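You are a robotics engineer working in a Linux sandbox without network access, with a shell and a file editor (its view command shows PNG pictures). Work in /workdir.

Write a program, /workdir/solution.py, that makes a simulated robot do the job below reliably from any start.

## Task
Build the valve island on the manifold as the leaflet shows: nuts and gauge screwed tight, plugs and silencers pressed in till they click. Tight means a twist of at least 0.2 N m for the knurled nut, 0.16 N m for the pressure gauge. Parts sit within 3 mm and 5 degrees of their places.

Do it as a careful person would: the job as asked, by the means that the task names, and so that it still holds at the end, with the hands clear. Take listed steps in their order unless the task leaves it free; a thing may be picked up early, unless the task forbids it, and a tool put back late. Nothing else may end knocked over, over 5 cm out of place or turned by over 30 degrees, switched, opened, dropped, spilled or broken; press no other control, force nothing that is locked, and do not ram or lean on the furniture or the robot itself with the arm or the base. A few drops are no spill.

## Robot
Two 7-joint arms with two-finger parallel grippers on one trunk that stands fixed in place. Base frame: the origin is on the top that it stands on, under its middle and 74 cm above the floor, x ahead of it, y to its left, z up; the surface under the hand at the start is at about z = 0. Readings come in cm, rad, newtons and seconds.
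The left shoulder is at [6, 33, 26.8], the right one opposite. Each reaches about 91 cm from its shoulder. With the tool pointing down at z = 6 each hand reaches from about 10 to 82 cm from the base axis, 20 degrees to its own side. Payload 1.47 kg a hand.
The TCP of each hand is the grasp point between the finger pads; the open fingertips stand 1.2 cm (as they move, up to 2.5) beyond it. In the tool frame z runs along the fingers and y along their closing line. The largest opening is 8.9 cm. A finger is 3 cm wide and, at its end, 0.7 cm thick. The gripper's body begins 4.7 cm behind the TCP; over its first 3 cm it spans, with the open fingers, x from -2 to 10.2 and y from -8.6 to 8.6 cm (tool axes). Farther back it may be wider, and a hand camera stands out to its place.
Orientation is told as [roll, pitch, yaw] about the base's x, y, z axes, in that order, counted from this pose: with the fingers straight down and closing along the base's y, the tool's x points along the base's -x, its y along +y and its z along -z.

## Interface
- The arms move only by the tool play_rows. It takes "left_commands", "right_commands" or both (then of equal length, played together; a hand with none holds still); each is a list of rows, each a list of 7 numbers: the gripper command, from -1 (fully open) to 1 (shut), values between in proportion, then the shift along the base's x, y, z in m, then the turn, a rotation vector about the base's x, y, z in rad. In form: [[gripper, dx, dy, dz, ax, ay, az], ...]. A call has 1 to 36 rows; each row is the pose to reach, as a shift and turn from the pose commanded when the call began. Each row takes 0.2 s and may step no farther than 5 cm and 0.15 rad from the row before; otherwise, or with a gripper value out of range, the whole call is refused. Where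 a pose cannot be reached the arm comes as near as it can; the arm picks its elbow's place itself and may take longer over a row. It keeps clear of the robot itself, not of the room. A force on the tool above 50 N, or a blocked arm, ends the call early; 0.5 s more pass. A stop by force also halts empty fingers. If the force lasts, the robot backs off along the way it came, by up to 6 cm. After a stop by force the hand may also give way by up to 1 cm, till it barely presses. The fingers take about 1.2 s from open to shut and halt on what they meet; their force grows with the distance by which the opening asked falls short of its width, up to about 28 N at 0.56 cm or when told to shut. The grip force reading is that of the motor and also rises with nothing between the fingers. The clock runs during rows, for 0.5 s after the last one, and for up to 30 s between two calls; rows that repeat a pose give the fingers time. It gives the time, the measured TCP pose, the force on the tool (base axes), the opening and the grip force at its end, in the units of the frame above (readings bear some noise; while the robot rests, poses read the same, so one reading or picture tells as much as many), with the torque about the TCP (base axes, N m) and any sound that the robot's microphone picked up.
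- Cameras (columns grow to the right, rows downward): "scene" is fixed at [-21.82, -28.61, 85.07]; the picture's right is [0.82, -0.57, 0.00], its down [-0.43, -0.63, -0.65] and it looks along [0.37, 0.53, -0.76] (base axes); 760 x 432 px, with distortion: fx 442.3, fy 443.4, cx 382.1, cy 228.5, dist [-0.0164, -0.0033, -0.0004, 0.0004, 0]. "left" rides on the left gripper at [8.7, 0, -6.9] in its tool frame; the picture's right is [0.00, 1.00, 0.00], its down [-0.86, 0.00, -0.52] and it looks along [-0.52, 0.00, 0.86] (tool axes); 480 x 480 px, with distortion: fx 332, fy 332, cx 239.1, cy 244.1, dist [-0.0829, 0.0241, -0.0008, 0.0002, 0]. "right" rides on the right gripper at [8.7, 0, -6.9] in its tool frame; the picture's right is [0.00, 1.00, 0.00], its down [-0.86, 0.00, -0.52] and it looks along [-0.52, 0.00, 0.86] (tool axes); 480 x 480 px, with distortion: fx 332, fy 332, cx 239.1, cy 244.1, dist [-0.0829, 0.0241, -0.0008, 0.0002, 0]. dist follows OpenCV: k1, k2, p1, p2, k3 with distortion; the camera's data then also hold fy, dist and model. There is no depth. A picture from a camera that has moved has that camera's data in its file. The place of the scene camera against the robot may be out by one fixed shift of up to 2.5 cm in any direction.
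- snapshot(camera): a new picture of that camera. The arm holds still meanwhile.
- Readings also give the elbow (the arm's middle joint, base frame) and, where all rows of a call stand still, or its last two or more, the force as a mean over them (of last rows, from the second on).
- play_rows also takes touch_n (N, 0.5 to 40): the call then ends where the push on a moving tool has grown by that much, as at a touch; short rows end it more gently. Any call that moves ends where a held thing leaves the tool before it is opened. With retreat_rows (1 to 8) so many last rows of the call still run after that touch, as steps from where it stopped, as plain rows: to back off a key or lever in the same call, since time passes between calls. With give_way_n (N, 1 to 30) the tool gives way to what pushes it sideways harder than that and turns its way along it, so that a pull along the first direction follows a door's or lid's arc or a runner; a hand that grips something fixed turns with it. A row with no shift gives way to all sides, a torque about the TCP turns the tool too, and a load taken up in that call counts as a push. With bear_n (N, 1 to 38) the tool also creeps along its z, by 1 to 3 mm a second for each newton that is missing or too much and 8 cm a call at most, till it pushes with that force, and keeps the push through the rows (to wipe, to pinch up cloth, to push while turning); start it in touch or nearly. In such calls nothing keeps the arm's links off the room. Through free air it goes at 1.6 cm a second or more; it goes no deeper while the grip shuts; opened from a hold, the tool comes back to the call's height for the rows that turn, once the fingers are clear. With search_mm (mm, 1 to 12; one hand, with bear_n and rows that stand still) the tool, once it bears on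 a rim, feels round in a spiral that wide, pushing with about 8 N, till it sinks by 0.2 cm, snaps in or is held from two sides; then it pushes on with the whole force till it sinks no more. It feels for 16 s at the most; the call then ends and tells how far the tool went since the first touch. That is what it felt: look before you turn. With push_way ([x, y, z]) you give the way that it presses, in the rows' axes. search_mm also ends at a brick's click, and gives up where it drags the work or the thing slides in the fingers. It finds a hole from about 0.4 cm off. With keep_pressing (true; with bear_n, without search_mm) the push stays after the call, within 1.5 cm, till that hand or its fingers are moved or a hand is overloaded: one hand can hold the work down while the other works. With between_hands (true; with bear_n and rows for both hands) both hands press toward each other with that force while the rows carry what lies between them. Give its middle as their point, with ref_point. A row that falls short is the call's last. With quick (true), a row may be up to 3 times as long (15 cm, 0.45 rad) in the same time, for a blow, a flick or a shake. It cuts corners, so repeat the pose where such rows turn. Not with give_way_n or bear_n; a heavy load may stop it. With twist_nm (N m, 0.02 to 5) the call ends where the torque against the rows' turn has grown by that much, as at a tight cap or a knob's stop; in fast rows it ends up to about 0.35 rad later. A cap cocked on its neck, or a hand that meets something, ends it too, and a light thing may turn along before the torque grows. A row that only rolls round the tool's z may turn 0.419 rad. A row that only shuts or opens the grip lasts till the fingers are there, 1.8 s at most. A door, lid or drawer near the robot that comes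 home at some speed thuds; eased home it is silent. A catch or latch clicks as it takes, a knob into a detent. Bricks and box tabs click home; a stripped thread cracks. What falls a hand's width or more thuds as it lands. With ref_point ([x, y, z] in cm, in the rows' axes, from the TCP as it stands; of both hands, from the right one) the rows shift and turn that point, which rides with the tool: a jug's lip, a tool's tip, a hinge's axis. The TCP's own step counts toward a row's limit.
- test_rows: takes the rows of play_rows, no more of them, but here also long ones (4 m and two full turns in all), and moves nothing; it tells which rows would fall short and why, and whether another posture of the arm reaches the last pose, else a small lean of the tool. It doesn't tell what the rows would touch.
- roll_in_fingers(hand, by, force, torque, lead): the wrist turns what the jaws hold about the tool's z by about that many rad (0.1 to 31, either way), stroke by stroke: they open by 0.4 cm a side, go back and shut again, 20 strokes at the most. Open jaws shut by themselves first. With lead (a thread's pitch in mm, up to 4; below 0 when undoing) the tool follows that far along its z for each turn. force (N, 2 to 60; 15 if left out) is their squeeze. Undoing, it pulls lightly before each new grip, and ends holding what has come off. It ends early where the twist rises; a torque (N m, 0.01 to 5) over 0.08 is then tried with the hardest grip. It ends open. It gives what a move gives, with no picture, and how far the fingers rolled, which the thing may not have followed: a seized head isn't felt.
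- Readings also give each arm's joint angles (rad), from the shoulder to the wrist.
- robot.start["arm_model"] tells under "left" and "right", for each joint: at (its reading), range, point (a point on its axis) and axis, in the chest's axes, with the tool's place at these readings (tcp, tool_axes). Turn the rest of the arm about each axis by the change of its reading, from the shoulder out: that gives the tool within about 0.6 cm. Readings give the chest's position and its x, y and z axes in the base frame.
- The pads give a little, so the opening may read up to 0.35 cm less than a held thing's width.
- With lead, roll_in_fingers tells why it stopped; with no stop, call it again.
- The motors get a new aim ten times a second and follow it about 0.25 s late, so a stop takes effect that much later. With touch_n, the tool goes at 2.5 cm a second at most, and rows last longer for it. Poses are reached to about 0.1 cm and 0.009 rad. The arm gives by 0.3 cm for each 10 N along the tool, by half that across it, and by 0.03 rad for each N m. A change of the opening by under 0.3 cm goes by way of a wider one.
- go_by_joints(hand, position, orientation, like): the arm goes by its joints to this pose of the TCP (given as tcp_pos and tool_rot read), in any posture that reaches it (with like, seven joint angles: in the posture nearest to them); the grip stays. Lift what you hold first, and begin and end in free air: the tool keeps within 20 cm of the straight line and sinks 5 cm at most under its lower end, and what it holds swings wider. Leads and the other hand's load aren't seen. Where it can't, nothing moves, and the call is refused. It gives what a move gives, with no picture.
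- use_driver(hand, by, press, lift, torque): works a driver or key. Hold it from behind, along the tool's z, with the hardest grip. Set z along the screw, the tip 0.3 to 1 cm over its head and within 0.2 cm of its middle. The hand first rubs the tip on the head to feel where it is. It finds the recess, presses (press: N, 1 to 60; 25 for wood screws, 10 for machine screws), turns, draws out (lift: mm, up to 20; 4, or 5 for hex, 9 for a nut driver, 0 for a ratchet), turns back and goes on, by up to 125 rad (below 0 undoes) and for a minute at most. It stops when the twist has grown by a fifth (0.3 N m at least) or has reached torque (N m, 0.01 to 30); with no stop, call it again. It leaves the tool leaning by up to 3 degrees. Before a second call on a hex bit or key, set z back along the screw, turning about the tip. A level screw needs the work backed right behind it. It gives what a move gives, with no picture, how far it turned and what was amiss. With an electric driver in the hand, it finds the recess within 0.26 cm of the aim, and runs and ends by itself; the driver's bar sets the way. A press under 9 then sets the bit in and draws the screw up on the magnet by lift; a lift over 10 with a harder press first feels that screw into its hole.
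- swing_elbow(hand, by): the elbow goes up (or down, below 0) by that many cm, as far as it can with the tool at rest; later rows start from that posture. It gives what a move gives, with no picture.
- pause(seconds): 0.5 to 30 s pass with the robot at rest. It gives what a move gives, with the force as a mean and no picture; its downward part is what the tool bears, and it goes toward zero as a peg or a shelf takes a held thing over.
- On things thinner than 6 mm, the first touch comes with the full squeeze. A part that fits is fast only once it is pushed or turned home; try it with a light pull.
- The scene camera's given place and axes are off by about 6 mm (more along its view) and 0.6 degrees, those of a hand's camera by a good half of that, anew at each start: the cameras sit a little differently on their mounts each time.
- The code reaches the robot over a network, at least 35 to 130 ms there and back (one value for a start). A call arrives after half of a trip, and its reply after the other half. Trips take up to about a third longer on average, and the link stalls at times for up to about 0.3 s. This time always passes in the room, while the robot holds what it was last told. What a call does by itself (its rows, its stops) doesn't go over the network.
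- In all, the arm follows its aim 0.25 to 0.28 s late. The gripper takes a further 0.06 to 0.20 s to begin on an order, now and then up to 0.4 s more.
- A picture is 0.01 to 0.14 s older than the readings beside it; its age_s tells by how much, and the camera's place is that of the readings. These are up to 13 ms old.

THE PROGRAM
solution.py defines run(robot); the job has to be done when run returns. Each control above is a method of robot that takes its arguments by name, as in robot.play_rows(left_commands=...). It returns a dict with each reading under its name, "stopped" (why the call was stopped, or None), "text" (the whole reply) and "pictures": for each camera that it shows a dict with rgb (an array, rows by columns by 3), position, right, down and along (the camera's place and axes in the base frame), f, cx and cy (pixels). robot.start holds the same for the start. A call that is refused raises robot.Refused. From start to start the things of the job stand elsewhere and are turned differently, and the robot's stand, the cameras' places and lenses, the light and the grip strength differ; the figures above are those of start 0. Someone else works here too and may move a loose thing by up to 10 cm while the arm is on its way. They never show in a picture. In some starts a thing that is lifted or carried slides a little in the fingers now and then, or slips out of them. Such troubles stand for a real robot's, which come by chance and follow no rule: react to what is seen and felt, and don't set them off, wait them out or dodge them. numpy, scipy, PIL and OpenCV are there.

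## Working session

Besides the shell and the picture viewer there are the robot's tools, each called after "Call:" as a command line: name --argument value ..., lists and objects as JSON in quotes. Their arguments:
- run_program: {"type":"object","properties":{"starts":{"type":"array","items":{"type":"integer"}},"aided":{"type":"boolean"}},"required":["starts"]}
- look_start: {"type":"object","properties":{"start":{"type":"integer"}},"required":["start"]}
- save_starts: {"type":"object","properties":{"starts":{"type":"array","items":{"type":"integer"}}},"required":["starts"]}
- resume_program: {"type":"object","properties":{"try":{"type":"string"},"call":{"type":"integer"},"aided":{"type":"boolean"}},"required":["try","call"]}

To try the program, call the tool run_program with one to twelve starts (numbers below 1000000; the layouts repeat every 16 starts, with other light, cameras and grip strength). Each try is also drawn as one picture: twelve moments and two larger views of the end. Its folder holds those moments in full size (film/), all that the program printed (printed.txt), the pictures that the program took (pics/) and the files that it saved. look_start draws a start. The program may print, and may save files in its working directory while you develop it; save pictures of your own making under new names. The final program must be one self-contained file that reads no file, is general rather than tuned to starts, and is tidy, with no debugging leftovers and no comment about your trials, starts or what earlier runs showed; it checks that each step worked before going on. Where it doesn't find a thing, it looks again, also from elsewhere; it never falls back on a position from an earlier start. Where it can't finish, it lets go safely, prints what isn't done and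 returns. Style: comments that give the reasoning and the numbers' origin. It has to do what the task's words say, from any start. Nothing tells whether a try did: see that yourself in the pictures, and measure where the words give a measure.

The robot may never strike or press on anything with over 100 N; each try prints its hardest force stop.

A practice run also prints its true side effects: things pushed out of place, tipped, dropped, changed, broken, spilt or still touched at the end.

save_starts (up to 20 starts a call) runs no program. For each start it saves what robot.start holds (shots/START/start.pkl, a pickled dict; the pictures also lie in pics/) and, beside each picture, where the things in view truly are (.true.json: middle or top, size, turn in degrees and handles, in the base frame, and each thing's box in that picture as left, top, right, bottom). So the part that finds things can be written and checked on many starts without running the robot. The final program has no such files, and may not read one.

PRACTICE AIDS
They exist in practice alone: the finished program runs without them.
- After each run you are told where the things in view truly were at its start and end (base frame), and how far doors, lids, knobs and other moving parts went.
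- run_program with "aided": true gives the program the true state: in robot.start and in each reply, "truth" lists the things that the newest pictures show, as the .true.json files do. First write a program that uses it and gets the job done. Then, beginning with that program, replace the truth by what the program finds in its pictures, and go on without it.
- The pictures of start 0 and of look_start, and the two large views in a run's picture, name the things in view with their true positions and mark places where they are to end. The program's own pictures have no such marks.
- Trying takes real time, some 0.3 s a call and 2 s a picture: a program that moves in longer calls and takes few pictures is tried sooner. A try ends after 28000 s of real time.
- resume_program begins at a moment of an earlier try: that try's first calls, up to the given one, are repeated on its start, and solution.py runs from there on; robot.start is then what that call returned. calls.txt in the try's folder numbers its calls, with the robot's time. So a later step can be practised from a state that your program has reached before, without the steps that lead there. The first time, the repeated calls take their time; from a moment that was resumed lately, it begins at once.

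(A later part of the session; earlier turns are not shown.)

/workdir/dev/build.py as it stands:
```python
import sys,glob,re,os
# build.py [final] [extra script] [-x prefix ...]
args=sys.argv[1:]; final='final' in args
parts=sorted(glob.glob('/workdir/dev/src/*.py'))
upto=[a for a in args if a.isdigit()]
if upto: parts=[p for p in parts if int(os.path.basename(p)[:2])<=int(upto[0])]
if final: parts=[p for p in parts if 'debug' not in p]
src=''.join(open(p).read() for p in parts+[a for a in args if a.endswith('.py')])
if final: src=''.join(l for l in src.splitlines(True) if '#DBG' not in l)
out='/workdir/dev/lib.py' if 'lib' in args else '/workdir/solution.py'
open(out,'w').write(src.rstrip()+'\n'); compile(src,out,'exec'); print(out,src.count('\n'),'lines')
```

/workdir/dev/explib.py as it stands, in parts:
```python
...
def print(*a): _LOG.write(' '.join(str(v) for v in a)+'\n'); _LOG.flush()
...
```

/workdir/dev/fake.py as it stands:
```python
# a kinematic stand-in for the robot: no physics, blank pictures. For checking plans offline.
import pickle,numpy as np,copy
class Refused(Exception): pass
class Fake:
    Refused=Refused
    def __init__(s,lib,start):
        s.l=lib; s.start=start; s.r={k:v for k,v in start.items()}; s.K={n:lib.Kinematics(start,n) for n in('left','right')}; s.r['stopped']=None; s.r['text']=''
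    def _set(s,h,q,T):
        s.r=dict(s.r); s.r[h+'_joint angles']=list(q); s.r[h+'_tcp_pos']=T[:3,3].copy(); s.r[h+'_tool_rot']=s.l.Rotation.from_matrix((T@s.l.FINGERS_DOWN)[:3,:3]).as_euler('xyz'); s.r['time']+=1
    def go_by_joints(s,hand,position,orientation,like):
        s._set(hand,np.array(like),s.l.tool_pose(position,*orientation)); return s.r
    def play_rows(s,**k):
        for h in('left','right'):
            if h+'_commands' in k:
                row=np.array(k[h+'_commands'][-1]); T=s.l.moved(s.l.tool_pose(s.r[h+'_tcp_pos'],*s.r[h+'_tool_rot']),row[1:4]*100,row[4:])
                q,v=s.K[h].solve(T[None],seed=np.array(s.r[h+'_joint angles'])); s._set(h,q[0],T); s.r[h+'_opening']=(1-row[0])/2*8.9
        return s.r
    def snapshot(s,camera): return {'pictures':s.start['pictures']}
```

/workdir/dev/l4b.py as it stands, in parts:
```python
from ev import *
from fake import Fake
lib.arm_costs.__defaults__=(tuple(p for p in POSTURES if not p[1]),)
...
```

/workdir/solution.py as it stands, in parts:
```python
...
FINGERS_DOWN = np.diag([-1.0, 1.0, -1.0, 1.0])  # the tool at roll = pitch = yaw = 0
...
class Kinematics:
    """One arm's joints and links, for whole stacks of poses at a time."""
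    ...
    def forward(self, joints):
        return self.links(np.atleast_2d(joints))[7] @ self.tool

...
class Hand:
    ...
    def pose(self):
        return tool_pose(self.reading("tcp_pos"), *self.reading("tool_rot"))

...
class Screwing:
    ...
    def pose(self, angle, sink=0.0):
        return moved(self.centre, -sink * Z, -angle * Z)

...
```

```bash
cd /workdir/dev; export OMP_NUM_THREADS=1 OPENBLAS_NUM_THREADS=1; sed -e 's/^from fake import Fake/from fake import Fake\nlib.arm_costs.__defaults__=(tuple(p for p in POSTURES if not p[1]),)/' l4.py > l4b.py; (timeout 560 python l4b.py 0 8 > /tmp/o1.txt 2>&1 &  timeout 560 python l4b.py 8 16 > /tmp/o2.txt 2>&1; wait); cat /tmp/o1.txt /tmp/o2.txt
```

```text
blue valve 6530 0.16 0.16072222222222243
gold valve 6530 0.17 0.16072222222222243
coil 7824 0.20 0.01662500000000026
gauge 2694 0.06 1.6263032587282567e-18
plug 11210 0.31 5.737796213037717e-17
silencer 2524 0.05 4.332795443851883e-17
nut 2574 0.05 3.4523546230398687e-17
28 [ 26. -11.] 8s
    NONE coil [ 6.37 15.86  1.38] t0
    plug [ 42.19 -50.89   1.1 ] t90 r cost 11.0 (1.1 6.6) w3.5 leans 15 75 q3 0.0 0.0 J6 1.1 1.6 J7 0.0 -2.9
29 [30.99 24.02] 8s
    coil [19.35 30.3   1.38] t0 l cost 7.1 (2.4 2.4) w2.8 leans 45 45 q3 0.0 0.0 J6 1.3 1.7 J7 -0.3 0.3
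30 [31.   23.99] 9s
    blue valve [20.25 29.54  1.7 ] t0 r cost 5.1 (2.2 1.1) w2.6 leans 15 15 q3 0.0 0.0 J6 1.3 0.9 J7 -2.0 1.4
    coil [ 6.54 46.71  1.38] t0 l cost 5.8 (1.5 2.9) w2.8 leans 30 30 q3 0.0 0.0 J6 1.3 0.7 J7 0.1 -1.9
    plug [21.09 23.69  1.59] t0 l cost 5.9 (3.0 1.5) w2.2 leans 30 30 q3 0.0 0.0 J6 1.2 1.4 J7 -0.6 0.2
    NONE plug [45.22  4.75  1.1 ] t90
31 [ 26. -21.] 5s
    blue valve [ 4.05 10.24  1.7 ] t0 r cost 5.2 (1.0 2.1) w2.6 leans 0 0 q3 0.0 0.0 J6 0.8 1.2 J7 1.1 0.2
    NONE plug [ 18.79 -34.45   1.59] t0
    gauge [ 41.27 -41.79   2.1 ] t90 r cost 10.3 (1.3 8.8) w4.2 leans 15 75 q3 0.0 -1.2 J6 1.0 1.8 J7 -0.7 2.9
32 [21. 24.] 28s
    blue valve [34.83 36.25  1.7 ] t0 l cost 6.2 (1.8 1.5) w2.6 leans 30 30 q3 0.0 0.0 J6 1.3 1.6 J7 -0.2 0.0
    NONE blue valve [ 6.78 51.95  1.7 ] t0
    coil [40.55 48.9   1.38] t0 l cost 7.2 (3.3 2.4) w2.8 leans 45 45 q3 0.0 0.0 J6 0.3 1.6 J7 -0.6 0.2
    plug [9.   8.12 1.59] t0 r cost 7.1 (3.1 2.4) w2.2 leans 30 30 q3 0.0 0.0 J6 1.3 1.5 J7 -2.6 -2.1
    plug [28.98 11.69  1.59] t0 r cost 5.8 (2.2 2.1) w2.2 leans 15 15 q3 0.0 0.0 J6 0.9 1.2 J7 1.9 -2.0
    plug [ 10.7  -18.5    1.59] t0 l cost 7.3 (1.9 4.4) w2.2 leans 15 15 q3 0.0 -0.6 J6 0.9 1.6 J7 1.3 -1.3
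33 [ 26.02 -21.  ] 5s
    NONE plug [ 18.65 -15.28   1.1 ] t90
34 [ 26. -21.] 4s
    gold valve [ 4.62 12.54  1.7 ] t0 r cost 6.7 (1.3 4.2) w2.6 leans 0 0 q3 0.0 -0.6 J6 0.8 1.3 J7 -0.0 -2.2
    NONE coil [18.43 24.73  1.38] t180
    NONE plug [ 41.86 -48.32   1.73] t90
35 [31.   23.99] 10s
    coil [24.55 42.29  1.38] t0 l cost 6.2 (4.2 0.8) w2.8 leans 0 0 q3 -0.6 0.0 J6 1.0 1.0 J7 -2.0 0.5
    coil [17.42 26.12  1.38] t0 l cost 9.4 (4.4 3.5) w2.8 leans 30 30 q3 0.0 0.0 J6 1.3 1.4 J7 -2.8 -2.8
blue valve 6530 0.16 0.16072222222222243
gold valve 6530 0.17 0.16072222222222243
coil 7824 0.20 0.01662500000000026
gauge 2694 0.06 1.6263032587282567e-18
plug 11210 0.31 5.737796213037717e-17
silencer 2524 0.05 4.332795443851883e-17
nut 2574 0.05 3.4523546230398687e-17
36 [ 26.   -21.02] 7s
    blue valve [ 1.93 11.82  1.7 ] t0 l cost 6.3 (2.5 2.2) w2.6 leans 15 15 q3 0.0 0.0 J6 1.0 1.4 J7 -0.9 1.1
    NONE coil [55.09 10.56  1.38] t180
    plug [ 13.35 -45.4    1.59] t0 r cost 10.6 (4.0 4.2) w3.5 leans 45 45 q3 0.0 0.0 J6 1.3 1.5 J7 2.8 -2.6
37 [31. 24.] 10s
    coil [19.31 42.79  1.38] t0 l cost 5.5 (1.3 2.9) w2.8 leans 30 30 q3 0.0 0.0 J6 1.2 0.7 J7 0.3 -1.9
    plug [17.83 30.28  1.59] t0 l cost 9.0 (4.6 1.9) w3.5 leans 30 30 q3 0.6 0.0 J6 1.4 1.3 J7 0.1 -0.5
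38 [ 26.01 -10.99] 10s
    gold valve [ 6.52 18.17  1.7 ] t0 l cost 5.7 (1.7 1.6) w2.6 leans 30 30 q3 0.0 0.0 J6 1.3 1.4 J7 0.0 0.8
    NONE blue valve [8.94 6.8  1.7 ] t0
    plug [ 12.62 -14.37   1.59] t0 r cost 5.1 (1.3 1.6) w3.5 leans 15 15 q3 0.0 0.0 J6 1.1 1.2 J7 -0.2 -0.5
    NONE plug [ 42.24 -41.58   1.1 ] t90
39 [ 26.   -10.99] 10s
    blue valve [11.56 16.91  1.7 ] t0 r cost 6.4 (2.9 1.4) w2.6 leans 30 30 q3 0.0 0.0 J6 1.6 1.4 J7 0.5 0.3
    NONE plug [ 32.67 -58.63   1.73] t90
    NONE gauge [ 16.28 -29.91   2.1 ] t90
40 [ 26.01 -15.99] 9s
    NONE coil [11.71 24.26  1.38] t0
    plug [ 15.7  -44.03   1.59] t0 r cost 5.6 (1.3 2.0) w3.5 leans 30 30 q3 0.0 0.0 J6 1.3 1.4 J7 -0.0 -0.4
41 [ 21.   -10.99] 13s
    gold valve [23.76 44.78  1.7 ] t0 l cost 5.3 (2.4 1.7) w2.6 leans 30 30 q3 0.0 0.0 J6 1.1 1.4 J7 0.8 0.8
    coil [ 5.52 18.31  1.38] t0 r cost 5.4 (2.9 1.3) w2.8 leans 15 15 q3 0.0 0.0 J6 0.6 1.3 J7 -1.8 0.5
42 [20.99  3.98] 10s
    blue valve [19.95 31.95  1.7 ] t0 l cost 5.7 (1.5 3.1) w2.6 leans 30 30 q3 0.0 0.0 J6 1.3 1.1 J7 -0.0 -1.5
    blue valve [10.51 24.42  1.7 ] t0 r cost 6.2 (2.7 1.4) w2.6 leans 30 30 q3 0.0 0.0 J6 1.5 1.4 J7 0.8 0.6
    plug [  9.03 -19.36   1.73] t90 l cost 10.5 (6.7 1.8) w2.2 leans 60 30 q3 -1.2 0.0 J6 1.3 1.0 J7 1.8 -1.1
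43 [ 26. -16.] 6s
    NONE coil [27.51 11.49  1.38] t180
```

```bash
cd /workdir/dev; cp ../solution.py /tmp/sol_018.py; cat > e20.py <<'E'
def run(robot):
    K = Kinematics(robot.start, 'left'); cur = [np.array(robot.start['left_joint angles'])]
    def go(q, tag='', like=True):
        q = np.array(q, float); pose = K.forward(q)[0]
        ang = Rotation.from_matrix((pose @ FINGERS_DOWN)[:3, :3]).as_euler("xyz")
        try:
            r = robot.go_by_joints(hand='left', position=pose[:3, 3].tolist(), orientation=ang.tolist(), **({'like': q.tolist()} if like else {}))
        except robot.Refused as e:
            print(tag, 'REFUSED', cur[0], '->', q, str(e)[:40]); return False
        print(tag, 'ok', cur[0], '->', q, 'got', np.array(r['left_joint angles']), 't', r['time'], 'op', r['left_opening'], r['stopped']); cur[0] = np.array(r['left_joint angles']); return True
    A = [0.18, -0.41, -0.38, 2.57, 1.88, -0.26, 2.3]
    print(robot.start['text'][:100])
    for B in ([0.39,-0.3,-0.25,2.25,1.25,0.38,2.26], [0.18,-0.41,-0.38,2.57,1.88,0.26,2.3], [0.18,-0.41,-0.38,2.57,1.88,-0.05,2.3], [0.18,-0.41,-0.38,2.57,1.88,0.7,2.3],
              [0.18,-0.41,-0.38,2.57,1.25,-0.26,2.3], [0.18,-0.41,-0.38,2.57,1.88,-0.7,2.3], [0.18,-0.41,-0.38,2.27,1.88,-0.26,2.3], [0.18,-0.41,-0.38,2.57,0.5,-0.26,2.3],
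              [0.18,-0.41,0,2.4,0,1.15,2.3], [0.0,-0.41,0,2.4,0,1.15,0.0]):
        if go(B, 'B'): go(A, '  back')
E
cd ..; python dev/build.py 20 dev/e20.py || cat dev/build.py
```

```text
/workdir/solution.py 399 lines
```

```bash
cd /workdir; wc -l dev/src/*; cat dev/e20.py
```

```text
    20 dev/src/00_head.py
    29 dev/src/05_debug.py
   155 dev/src/10_geometry.py
   179 dev/src/20_arm.py
   115 dev/src/30_picture.py
    52 dev/src/32_colours.py
   151 dev/src/33_shapes.py
    62 dev/src/35_kinds.py
    91 dev/src/36_manifold.py
    62 dev/src/38_edges.py
   157 dev/src/39_match.py
   125 dev/src/40_room.py
   294 dev/src/50_motion.py
   120 dev/src/60_survey.py
   217 dev/src/70_grasps.py
   342 dev/src/80_handling.py
   216 dev/src/85_job.py
    14 dev/src/90_run.py
  2401 total
def run(robot):
    K = Kinematics(robot.start, 'left'); cur = [np.array(robot.start['left_joint angles'])]
    def go(q, tag='', like=True):
        q = np.array(q, float); pose = K.forward(q)[0]
        ang = Rotation.from_matrix((pose @ FINGERS_DOWN)[:3, :3]).as_euler("xyz")
        try:
            r = robot.go_by_joints(hand='left', position=pose[:3, 3].tolist(), orientation=ang.tolist(), **({'like': q.tolist()} if like else {}))
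        except robot.Refused as e:
            print(tag, 'REFUSED', cur[0], '->', q, str(e)[:40]); return False
        print(tag, 'ok', cur[0], '->', q, 'got', np.array(r['left_joint angles']), 't', r['time'], 'op', r['left_opening'], r['stopped']); cur[0] = np.array(r['left_joint angles']); return True
    A = [0.18, -0.41, -0.38, 2.57, 1.88, -0.26, 2.3]
    print(robot.start['text'][:100])
    for B in ([0.39,-0.3,-0.25,2.25,1.25,0.38,2.26], [0.18,-0.41,-0.38,2.57,1.88,0.26,2.3], [0.18,-0.41,-0.38,2.57,1.88,-0.05,2.3], [0.18,-0.41,-0.38,2.57,1.88,0.7,2.3],
              [0.18,-0.41,-0.38,2.57,1.25,-0.26,2.3], [0.18,-0.41,-0.38,2.57,1.88,-0.7,2.3], [0.18,-0.41,-0.38,2.27,1.88,-0.26,2.3], [0.18,-0.41,-0.38,2.57,0.5,-0.26,2.3],
              [0.18,-0.41,0,2.4,0,1.15,2.3], [0.0,-0.41,0,2.4,0,1.15,0.0]):
        if go(B, 'B'): go(A, '  back')
```

```bash
cd /workdir; cat dev/src/00_head* dev/src/05_debug* dev/src/10_geometry* dev/src/20_arm*
```

```text
"""Builds the valve island that the leaflet shows."""
import collections
import functools
import itertools
import math
import re

import cv2
import numpy as np
from scipy import ndimage
from scipy.optimize import least_squares
from scipy.sparse import csgraph
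from scipy.spatial import cKDTree
from scipy.spatial.transform import Rotation


class Trouble(Exception):
    """A step did not work out. Whoever catches this looks again and tries another way."""


import pickle, time, os, traceback
np.set_printoptions(precision=2, suppress=True, linewidth=200)
_LOG = [None]; _N = [0]; _T = [0.0]; _VERBOSE = False
def log(*a):
    if _LOG[0] is None: _LOG[0] = open('log.txt', 'w')
    _LOG[0].write('%6.1f ' % _T[0] + ' '.join(('%.2f' % v) if isinstance(v, (float, np.floating)) else str(v) for v in a) + '\n'); _LOG[0].flush()
def log_reply(hand, what):
    L = hand.cell.reply; h = hand.name; _T[0] = L['time']
    extra = [l for l in L['text'].split('\n') if not l.startswith(('time', 'left_', 'right_', 'chest', 'left joints', 'right joints', 'head pan', 'stopped', 'truth'))]
    log('    ', h[0], what, L[h + '_tcp_pos'], 'err', hand.pose[:3, 3] - hand.aim[:3, 3], 'F', L[h + '_ft_force'], 'Tz', L[h + '_torque'][2], 'op', L[h + '_opening'], L[h + '_grip_force'], 'q3,7', L[h + '_joint angles'][2], L[h + '_joint angles'][6], (L['stopped'] or '')[:110], str(extra)[:300] if extra else '')
def log_picture(cell, name, reply, why, picture):
    d = {k: v for k, v in cell.reply.items() if k not in ('text', 'pictures', 'arm_model')}
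    p = dict(reply['pictures'][name]); p['rgb'] = cv2.imencode('.png', p['rgb'])[1]
    d.update(truth=reply.get('truth'), pic=p, cam=name, why=why, pose=picture.pose, hold=[(h.held and KINDS.index(h.held.kind), h.hold) for h in cell.hands])
    pickle.dump(d, open('p%03d_%s.pkl' % (_N[0], why.replace(' ', '_')), 'wb')); log('   picture', _N[0], name, why); picture.number = _N[0]; picture.truth = reply.get('truth'); _N[0] += 1
def log_pose(T):
    return '%s yaw %.1f tilt %.1f' % (T[:3, 3], math.degrees(yaw_of(T)), math.degrees(tilt_of(T)))


def log_truth(part, picture, pose=None):
    pose = part.pose if pose is None else pose
    mid = apply(pose, part.kind.shape.middle)
    near = [t for t in getattr(picture, 'truth', None) or [] if all(w in t['name'] for w in part.kind.name.split())]
    if not near: return ''
    t = min(near, key=lambda t: np.linalg.norm(mid - t['centre']))
    return 'TRUTH off %s dyaw %.1f tilt %.1f/%s' % (mid - t['centre'], math.degrees(wrap(yaw_of(pose) - math.radians(t['yaw'] + 90))), math.degrees(tilt_of(pose)), t['tilt'])
def log_plan(plan):
    if plan.hand is None: return 'no plan'
    return '%s cost %.1f w%.1f ' % (plan.hand.name, plan.cost, plan.faces.width) + ' | '.join('%.1f at %s lean %.0f open %.1f q %s' % (a.cost, a.way[0][:3, 3], math.degrees(lean_of(a.way[0])), a.opening, a.joints) for a in plan.accesses)
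# --------------------------------------------------------------------------------------
# Poses are 4 x 4 matrices, lengths are in cm and angles in rad.
# --------------------------------------------------------------------------------------
X, Y, Z = np.eye(3)
FINGERS_DOWN = np.diag([-1.0, 1.0, -1.0, 1.0])  # the tool at roll = pitch = yaw = 0


def turn(axis, angle):
    """Pose (or a stack of them) that turns about a unit axis through the origin."""
    angle = np.asarray(angle, float)[..., None, None]
    x, y, z = axis
    k = np.array([[0, -z, y, 0], [z, 0, -x, 0], [-y, x, 0, 0], [0, 0, 0, 0]], float)
    return np.eye(4) + np.sin(angle) * k + (1 - np.cos(angle)) * (k @ k)


def shift(vector):
    """Pose (or a stack of them) that shifts by a vector."""
    vector = np.asarray(vector, float)
    pose = np.tile(np.eye(4), vector.shape[:-1] + (1, 1))
    pose[..., :3, 3] = vector
    return pose


def turn_by(rotation_vector):
    angle = np.linalg.norm(rotation_vector)
    return turn(np.asarray(rotation_vector) / angle, angle) if angle > 1e-12 else np.eye(4)


def turn_about(point, rotation_vector):
    return shift(point) @ turn_by(rotation_vector) @ shift(-np.asarray(point, float))


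def flat(x, y, z=0.0, yaw=0.0):
    """Pose of something that stands upright."""
    return shift((x, y, z)) @ turn(Z, yaw)


def frame(x_axis, y_axis, z_axis, origin=(0, 0, 0)):
    pose = shift(origin)
    pose[:3, :3] = np.column_stack([x_axis, y_axis, z_axis])
    return pose


def pointing(z_axis, origin=(0, 0, 0)):
    """Some pose whose z axis lies along the given direction."""
    z_axis = unit(z_axis)
    x_axis = unit(np.cross(Y if abs(z_axis[1]) < 0.9 else X, z_axis))
    return frame(x_axis, np.cross(z_axis, x_axis), z_axis, origin)


def inverse(pose):
    return np.linalg.inv(pose)


def apply(pose, points):
    """Points (n x 3, or one) taken through a pose or through each of a stack of poses."""
    points = np.asarray(points, float)
    if points.ndim == 1:
        return pose[..., :3, :3] @ points + pose[..., :3, 3]
    return points @ np.swapaxes(pose[..., :3, :3], -1, -2) + pose[..., None, :3, 3]


def unit(vector):
    vector = np.asarray(vector, float)
    return vector / np.maximum(np.linalg.norm(vector, axis=-1, keepdims=True), 1e-12)


def wrap(angle):
    return (angle + math.pi) % (2 * math.pi) - math.pi


def yaw_of(pose):
    return math.atan2(pose[1, 0], pose[0, 0])


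def tilt_of(pose):
    """Angle between a pose's z axis and the vertical."""
    return np.arccos(np.clip(pose[..., 2, 2], -1, 1))


def lean_of(tool):
    """Angle between the fingers and straight down."""
    return math.pi - tilt_of(tool)


def difference(goal, pose):
    """Shift and rotation vector (base axes) that take a pose to the goal."""
    spin = Rotation.from_matrix(goal[..., :3, :3] @ np.swapaxes(pose[..., :3, :3], -1, -2))
    return goal[..., :3, 3] - pose[..., :3, 3], spin.as_rotvec()


def moved(pose, by=(0, 0, 0), spin=(0, 0, 0)):
    """The pose shifted, and turned about its own origin, both in base axes."""
    return shift(by) @ turn_about(pose[:3, 3], spin) @ pose


def tool_pose(position, roll=0.0, pitch=0.0, yaw=0.0):
    """Pose of the tool from its position and orientation as the robot tells them."""
    return shift(position) @ turn(Z, yaw) @ turn(Y, pitch) @ turn(X, roll) @ FINGERS_DOWN


class Solid:
    """Something to keep clear of: a box or an upright cylinder, and the gap that it is owed."""

    def __init__(self, pose, half, gap, cylinder=False):
        self.pose, self.half, self.gap, self.cylinder = pose, np.array(half, float), gap, cylinder
        self.to_own = inverse(pose)
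        extent = np.abs(pose[:3, :3]) @ self.half + gap
        self.low, self.high = pose[:3, 3] - extent, pose[:3, 3] + extent

    @classmethod
    def between(cls, low, high, gap, pose=np.eye(4), cylinder=False):
        low, high = np.array(low, float), np.array(high, float)
        return cls(pose @ shift((low + high) / 2), (high - low) / 2, gap, cylinder)

    @classmethod
    def capsule(cls, a, b, radius):
        a, b = np.array(a, float), np.array(b, float)
        return cls(pointing(b - a, (a + b) / 2), (0, 0, np.linalg.norm(b - a) / 2), radius)

    def distance(self, points):
        """How far the points are outside the solid and its gap; below 0 within."""
        own = np.abs(apply(self.to_own, points))
        x, y, z = (own[..., i] - self.half[i] for i in range(3))
        if self.cylinder:
            x, y = np.hypot(own[..., 0], own[..., 1]) - self.half[0], -np.inf
        outside = np.sqrt(np.maximum(x, 0) ** 2 + np.maximum(y, 0) ** 2 + np.maximum(z, 0) ** 2)
        return outside + np.minimum(np.maximum(np.maximum(x, y), z), 0) - self.gap


AMPLE = 3.0  # more clearance than this makes no difference to a choice


def clearance(centres, radii, solids):
    """Least distance from each of n sets of balls (n x m x 3) to the solids, AMPLE at most."""
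    least = np.full(len(centres), AMPLE)
    reach = radii[:, None] + AMPLE
    low, high = centres.min(0) - reach, centres.max(0) + reach
    for solid in solids:
        near = ((high > solid.low) & (low < solid.high)).all(1)
        if near.any():
            least = np.minimum(least, (solid.distance(centres[:, near]) - radii[near]).min(1))
    return least


def balls_along(a, b, radius):
    """Rows [x, y, z, radius] of balls that fill a capsule to within a seventh of its radius."""
    count = math.ceil(np.linalg.norm(np.subtract(b, a)) / radius) + 1
    return np.column_stack([np.linspace(a, b, count), np.full(count, radius)])


def moved_balls(pose, balls):
    return np.column_stack([apply(pose, balls[:, :3]), balls[:, 3]])


# --------------------------------------------------------------------------------------
# The robot's shape and kinematics. Sizes not given with the task are measured off pictures.
# --------------------------------------------------------------------------------------
FULL_OPENING = 8.9

# Capsules round the right arm's links with all joints at 0, from the arm's foot:
# (joints before the link, one end, other end, radius). The left arm is its mirror image.
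LINKS = (
    (0, (0, 0, 0), (0, 0, 15), 5.2), (1, (0, 0, 15), (0, 0, 26.7), 5.0),
    (2, (0, 0, 26.7), (0, 7.5, 26.7), 5.0), (2, (0, 7.5, 26.7), (0, 7.5, 38), 5.0),
    (2, (0, 7.5, 38), (0, 0, 38), 5.0), (2, (0, 0, 38), (0, 0, 45), 4.8),
    (3, (0, 0, 45), (0, 0, 50), 4.6), (3, (0, 0, 50), (5.25, 0, 56), 4.6),
    (4, (5.25, 0, 56), (5.25, -7.5, 56), 4.6), (4, (5.25, -7.5, 56), (-2.5, -7.5, 63), 4.6),
    (4, (-2.5, -7.5, 63), (-2.5, 0, 63), 4.6), (4, (-2.5, 0, 63), (-2.5, 0, 74), 4.6),
    (5, (-2.5, 0, 74), (-2.5, -6, 82), 3.8), (5, (-2.5, -6, 82), (-2.5, -6, 90.3), 3.8),
    (6, (-2.5, -6, 90.3), (-2.5, 2, 90.3), 4.5), (6, (-2.5, 1, 90.3), (-10.1, 0, 90), 4.5),
    (6, (-10.1, 0, 88.5), (-10.1, 0, 97), 4.5), (7, (-10.1, 0, 97), (-10.1, 0, 102), 4.2),
)
ROBOT_GAP = 1.2  # the robot itself stops about 1 cm short of its own body

# Foot, neck, bracket and pole of the mast between the arms, and the arms' foot plates and cables.
FIXED_BODY = [
    Solid.between((-5, -5, 0), (5, 5, 4), 0.9, cylinder=True),
    Solid.between((-3.6, -3.6, 4), (3.6, 3.6, 8.5), 0.9, cylinder=True),
    Solid.between((-11, -2.8, 8.4), (7.4, 2.8, 10.7), 0.5),
    Solid.capsule((-0.3, 0, 10.6), (-21, 0, 80), 1.7 + ROBOT_GAP),
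] + [solid for y in (-33, 33) for solid in (
    Solid.between((-0.4, y - 6.4, 0), (12.4, y + 6.4, 1.0), 0.6, cylinder=True),
    Solid.between((-5, y - 3, 0), (2, y + 3, 5), ROBOT_GAP))]
# The arms' columns stay where they are, whatever the joints do.
COLUMNS = [Solid.capsule((6, y, 0), (6, y, 26.7), 5.2 + ROBOT_GAP) for y in (-33, 33)]

MAST_BALLS = np.vstack([
    balls_along((0, 0, 1), (0, 0, 3), 5.0), balls_along((0, 0, 4), (0, 0, 8), 3.8),
    balls_along((-10, 0, 9.5), (5, 0, 9.5), 3.3), balls_along((-0.3, 0, 10.6), (-21, 0, 80), 2.4)])
FOOT_BALLS = np.array([(6 + 4.6 * math.cos(a), y + 4.6 * math.sin(a), 0.5, 2.0)
                       for a in np.arange(16) * math.pi / 8 for y in (-33, 33)]
                      + [(x, y, 3, 3.0) for x in (-3, 0) for y in (-33, 33)])


def fingertip(opening):
    """How far the fingertips stand beyond the TCP: they swing on 5.5 cm links."""
    return math.sqrt(5.5 ** 2 - (opening / 2 - 0.82) ** 2) - 2.98


@functools.lru_cache(maxsize=None)
def hand_balls(opening):
    """Balls that fill the gripper and its camera, in the tool's frame."""
    tip, pad = fingertip(opening), opening / 2
    hinge = (0, min(pad + 4.4, 7.9), tip - 7.1)
    finger = np.vstack([
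        balls_along((-1.15, pad + 0.35, tip - 0.35), (1.15, pad + 0.35, tip - 0.35), 0.38),
        *(balls_along((x, pad + 0.35, tip - 0.8), (x, pad + 0.35, tip - 3.6), 0.42)
          for x in (-1.15, 1.15)),
        balls_along((0, pad + 0.7, tip - 1.5), (0, pad + 0.9, tip - 4.2), 0.85),
        balls_along((0, pad + 1.6, tip - 4.9), hinge, 0.85),
        balls_along(hinge, (0, 4, -8.5), 1.0),
        [(0, 2.6, -7.4, 2.7), (0, 1.5, -10.5, 3.8), (0, 1.5, -14, 3.8), (-4, 1, -9.9, 2.0)]])
    middle = [(0, 0, -7.4, 2.7), (8.9, 0, -8.2, 2.2), (6, 0, -10.3, 1.5), (0, 5, -16.5, 1.6)]
    return np.vstack([finger, finger * (1, -1, 1, 1), middle])


# A few large balls round the same gripper do for keeping it off the robot's own arms.
HAND_HULL = np.array([(0, 0, -1, 3.5), (0, 4.5, -5.5, 3.2), (0, -4.5, -5.5, 3.2), (0, 0, -10, 5.4),
                      (8.9, 0, -8.2, 3.2)])

# Ways of holding the arm, in order of preference: (third joint, wrist turned over). With the
# third joint at 0 the arm lies in one upright plane, which takes the least room.
POSTURES = ((0.0, False), (0.6, False), (-0.6, False), (0.5, True), (-0.5, True),
            (1.2, False), (-1.2, False))


class Kinematics:
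    """One arm's joints and links, for whole stacks of poses at a time."""

    def __init__(self, start, name):
        model = start["arm_model"][name]
        chest = frame(*start["chest axes"], start["chest position"])
        self.limits = np.array(model["range"]) + (0.06, -0.06)
        self.points = apply(chest, model["point"])
        self.axes = unit(np.array(model["axis"]) @ chest[:3, :3].T)
        tool = chest @ frame(*model["tool_axes"], model["tcp"])
        tool[:3, :3] = Rotation.from_matrix(tool[:3, :3]).as_matrix()

        # The model is given at the present readings: turn it back to all joints at 0.
        back = self.links(-np.array([model["at"]]))[:, 0]
        self.axes = np.array([pose[:3, :3] @ axis for pose, axis in zip(back, self.axes)])
        self.points = np.array([apply(pose, point) for pose, point in zip(back, self.points)])
        self.tool = back[7] @ tool
        self.foot = self.points[0] * (1, 1, 0)
        self.side = np.sign(self.foot[1])
        mirror = (1, -self.side, 1)
        self.capsules = [(link, self.foot + np.multiply(a, mirror),
                          self.foot + np.multiply(b, mirror), radius)
                         for link, a, b, radius in LINKS]
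        balls = [(link, ball) for link, a, b, radius in self.capsules
                 for ball in balls_along(a, b, radius)]
        balls += [(8, (*apply(self.tool, ball[:3]), ball[3])) for ball in HAND_HULL]
        self.ball_link = np.array([link for link, _ in balls])
        self.ball = np.array([ball for _, ball in balls])

    def links(self, joints):
        """For n sets of joint angles, how each of the 8 links has moved (8 x n x 4 x 4)."""
        poses = [np.tile(np.eye(4), (len(joints), 1, 1))]
        for point, axis, angle in zip(self.points, self.axes, joints.T):
            own = turn(axis, angle)
            own[:, :3, 3] = point - own[:, :3, :3] @ point
            poses.append(poses[-1] @ own)
        return np.array(poses)

    def forward(self, joints):
        return self.links(np.atleast_2d(joints))[7] @ self.tool

    def solve(self, goals, posture=POSTURES[0], seed=None):
        """Joint angles for a stack of tool poses, by damped Newton steps; and which are valid."""
        third, turned_over = posture
        if seed is None:
            wrist = apply(goals, (0, 0, -24)) - self.foot
            joints = np.tile([0, -0.2, third, 2.2, 0, 1.1, 0], (len(goals), 1))
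            joints[:, 0] = np.arctan2(wrist[:, 1], wrist[:, 0]) * self.axes[0, 2] - third
            if turned_over:
                joints[:, 4:6] = (math.copysign(2.7, -third), -1.0)
            own = inverse(self.forward(joints)) @ goals
            joints[:, 6] = np.arctan2(own[:, 1, 0] - own[:, 0, 1], own[:, 0, 0] + own[:, 1, 1])
            joints[:, 6] *= np.sign(self.axes[6] @ self.tool[:3, 2])
        else:
            joints = np.array(np.broadcast_to(seed, (len(goals), 7)))
        free = [0, 1, 3, 4, 5, 6]
        lever = 20.0  # cm per rad, to weigh turns against shifts
        open_ = np.arange(len(goals))
        for _ in range(25):
            links = self.links(joints[open_])
            tools = links[7] @ self.tool
            by, spin = difference(goals[open_], tools)
            error = np.hstack([by, lever * spin])
            axes = np.stack([links[i][:, :3, :3] @ self.axes[i] for i in free], 1)
            points = np.stack([apply(links[i], self.points[i]) for i in free], 1)
            rates = np.concatenate([np.cross(axes, tools[:, None, :3, 3] - points), lever * axes], 2)
            step = np.linalg.solve(rates @ rates.transpose(0, 2, 1) + 0.3 * np.eye(6),
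                                   rates @ error[..., None])[..., 0]
            step *= np.minimum(1, 0.5 / np.maximum(np.abs(step).max(1, keepdims=True), 1e-9))
            joints[np.ix_(open_, free)] += step
            open_ = open_[np.abs(error).max(1) > 0.005]
            if not len(open_):
                break
        middle = self.limits.mean(1)
        joints = middle + wrap(joints - middle)
        valid = ((joints > self.limits[:, 0]) & (joints < self.limits[:, 1])).all(1)
        valid &= joints[:, 3] > 0.75  # the elbow is straight at 0.4 and goes soft and slow near it
        valid[open_] = False
        return joints, valid

    def centres(self, joints):
        """Where the balls that fill the links are, for n sets of joint angles (n x m x 3)."""
        links = self.links(joints)
        return np.concatenate([apply(links[min(link, 7)], self.ball[self.ball_link == link, :3])
                               for link in range(9)], 1)

    def clearance(self, joints, solids):
        """Least distance of the links from the solids, and of the wrist and hand from the arm."""
        centres = self.centres(joints)
        radii, link = self.ball[:, 3], self.ball_link
        moving = (link >= 2) & (link <= 7)
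        least = clearance(centres[:, moving], radii[moving], solids)
        for inner, outer in ((link <= 2, link >= 6), ((link == 3) | (link == 4), link == 8)):
            apart = np.linalg.norm(centres[:, inner, None] - centres[:, None, outer], axis=-1)
            apart -= radii[inner, None] + radii[outer] + 0.3
            least = np.minimum(least, apart.min((1, 2)))
        return least

    def solids(self, joints):
        """The arm at these joint angles, as the other arm has to see it."""
        links = self.links(np.array([joints]))[:, 0]
        solids = [Solid.capsule(apply(links[link], a), apply(links[link], b), radius + ROBOT_GAP)
                  for link, a, b, radius in self.capsules]
        return solids + [Solid(links[7] @ self.tool @ shift(ball[:3]), (0, 0, 0), ball[3] + 2.5)
                         for ball in HAND_HULL]
```

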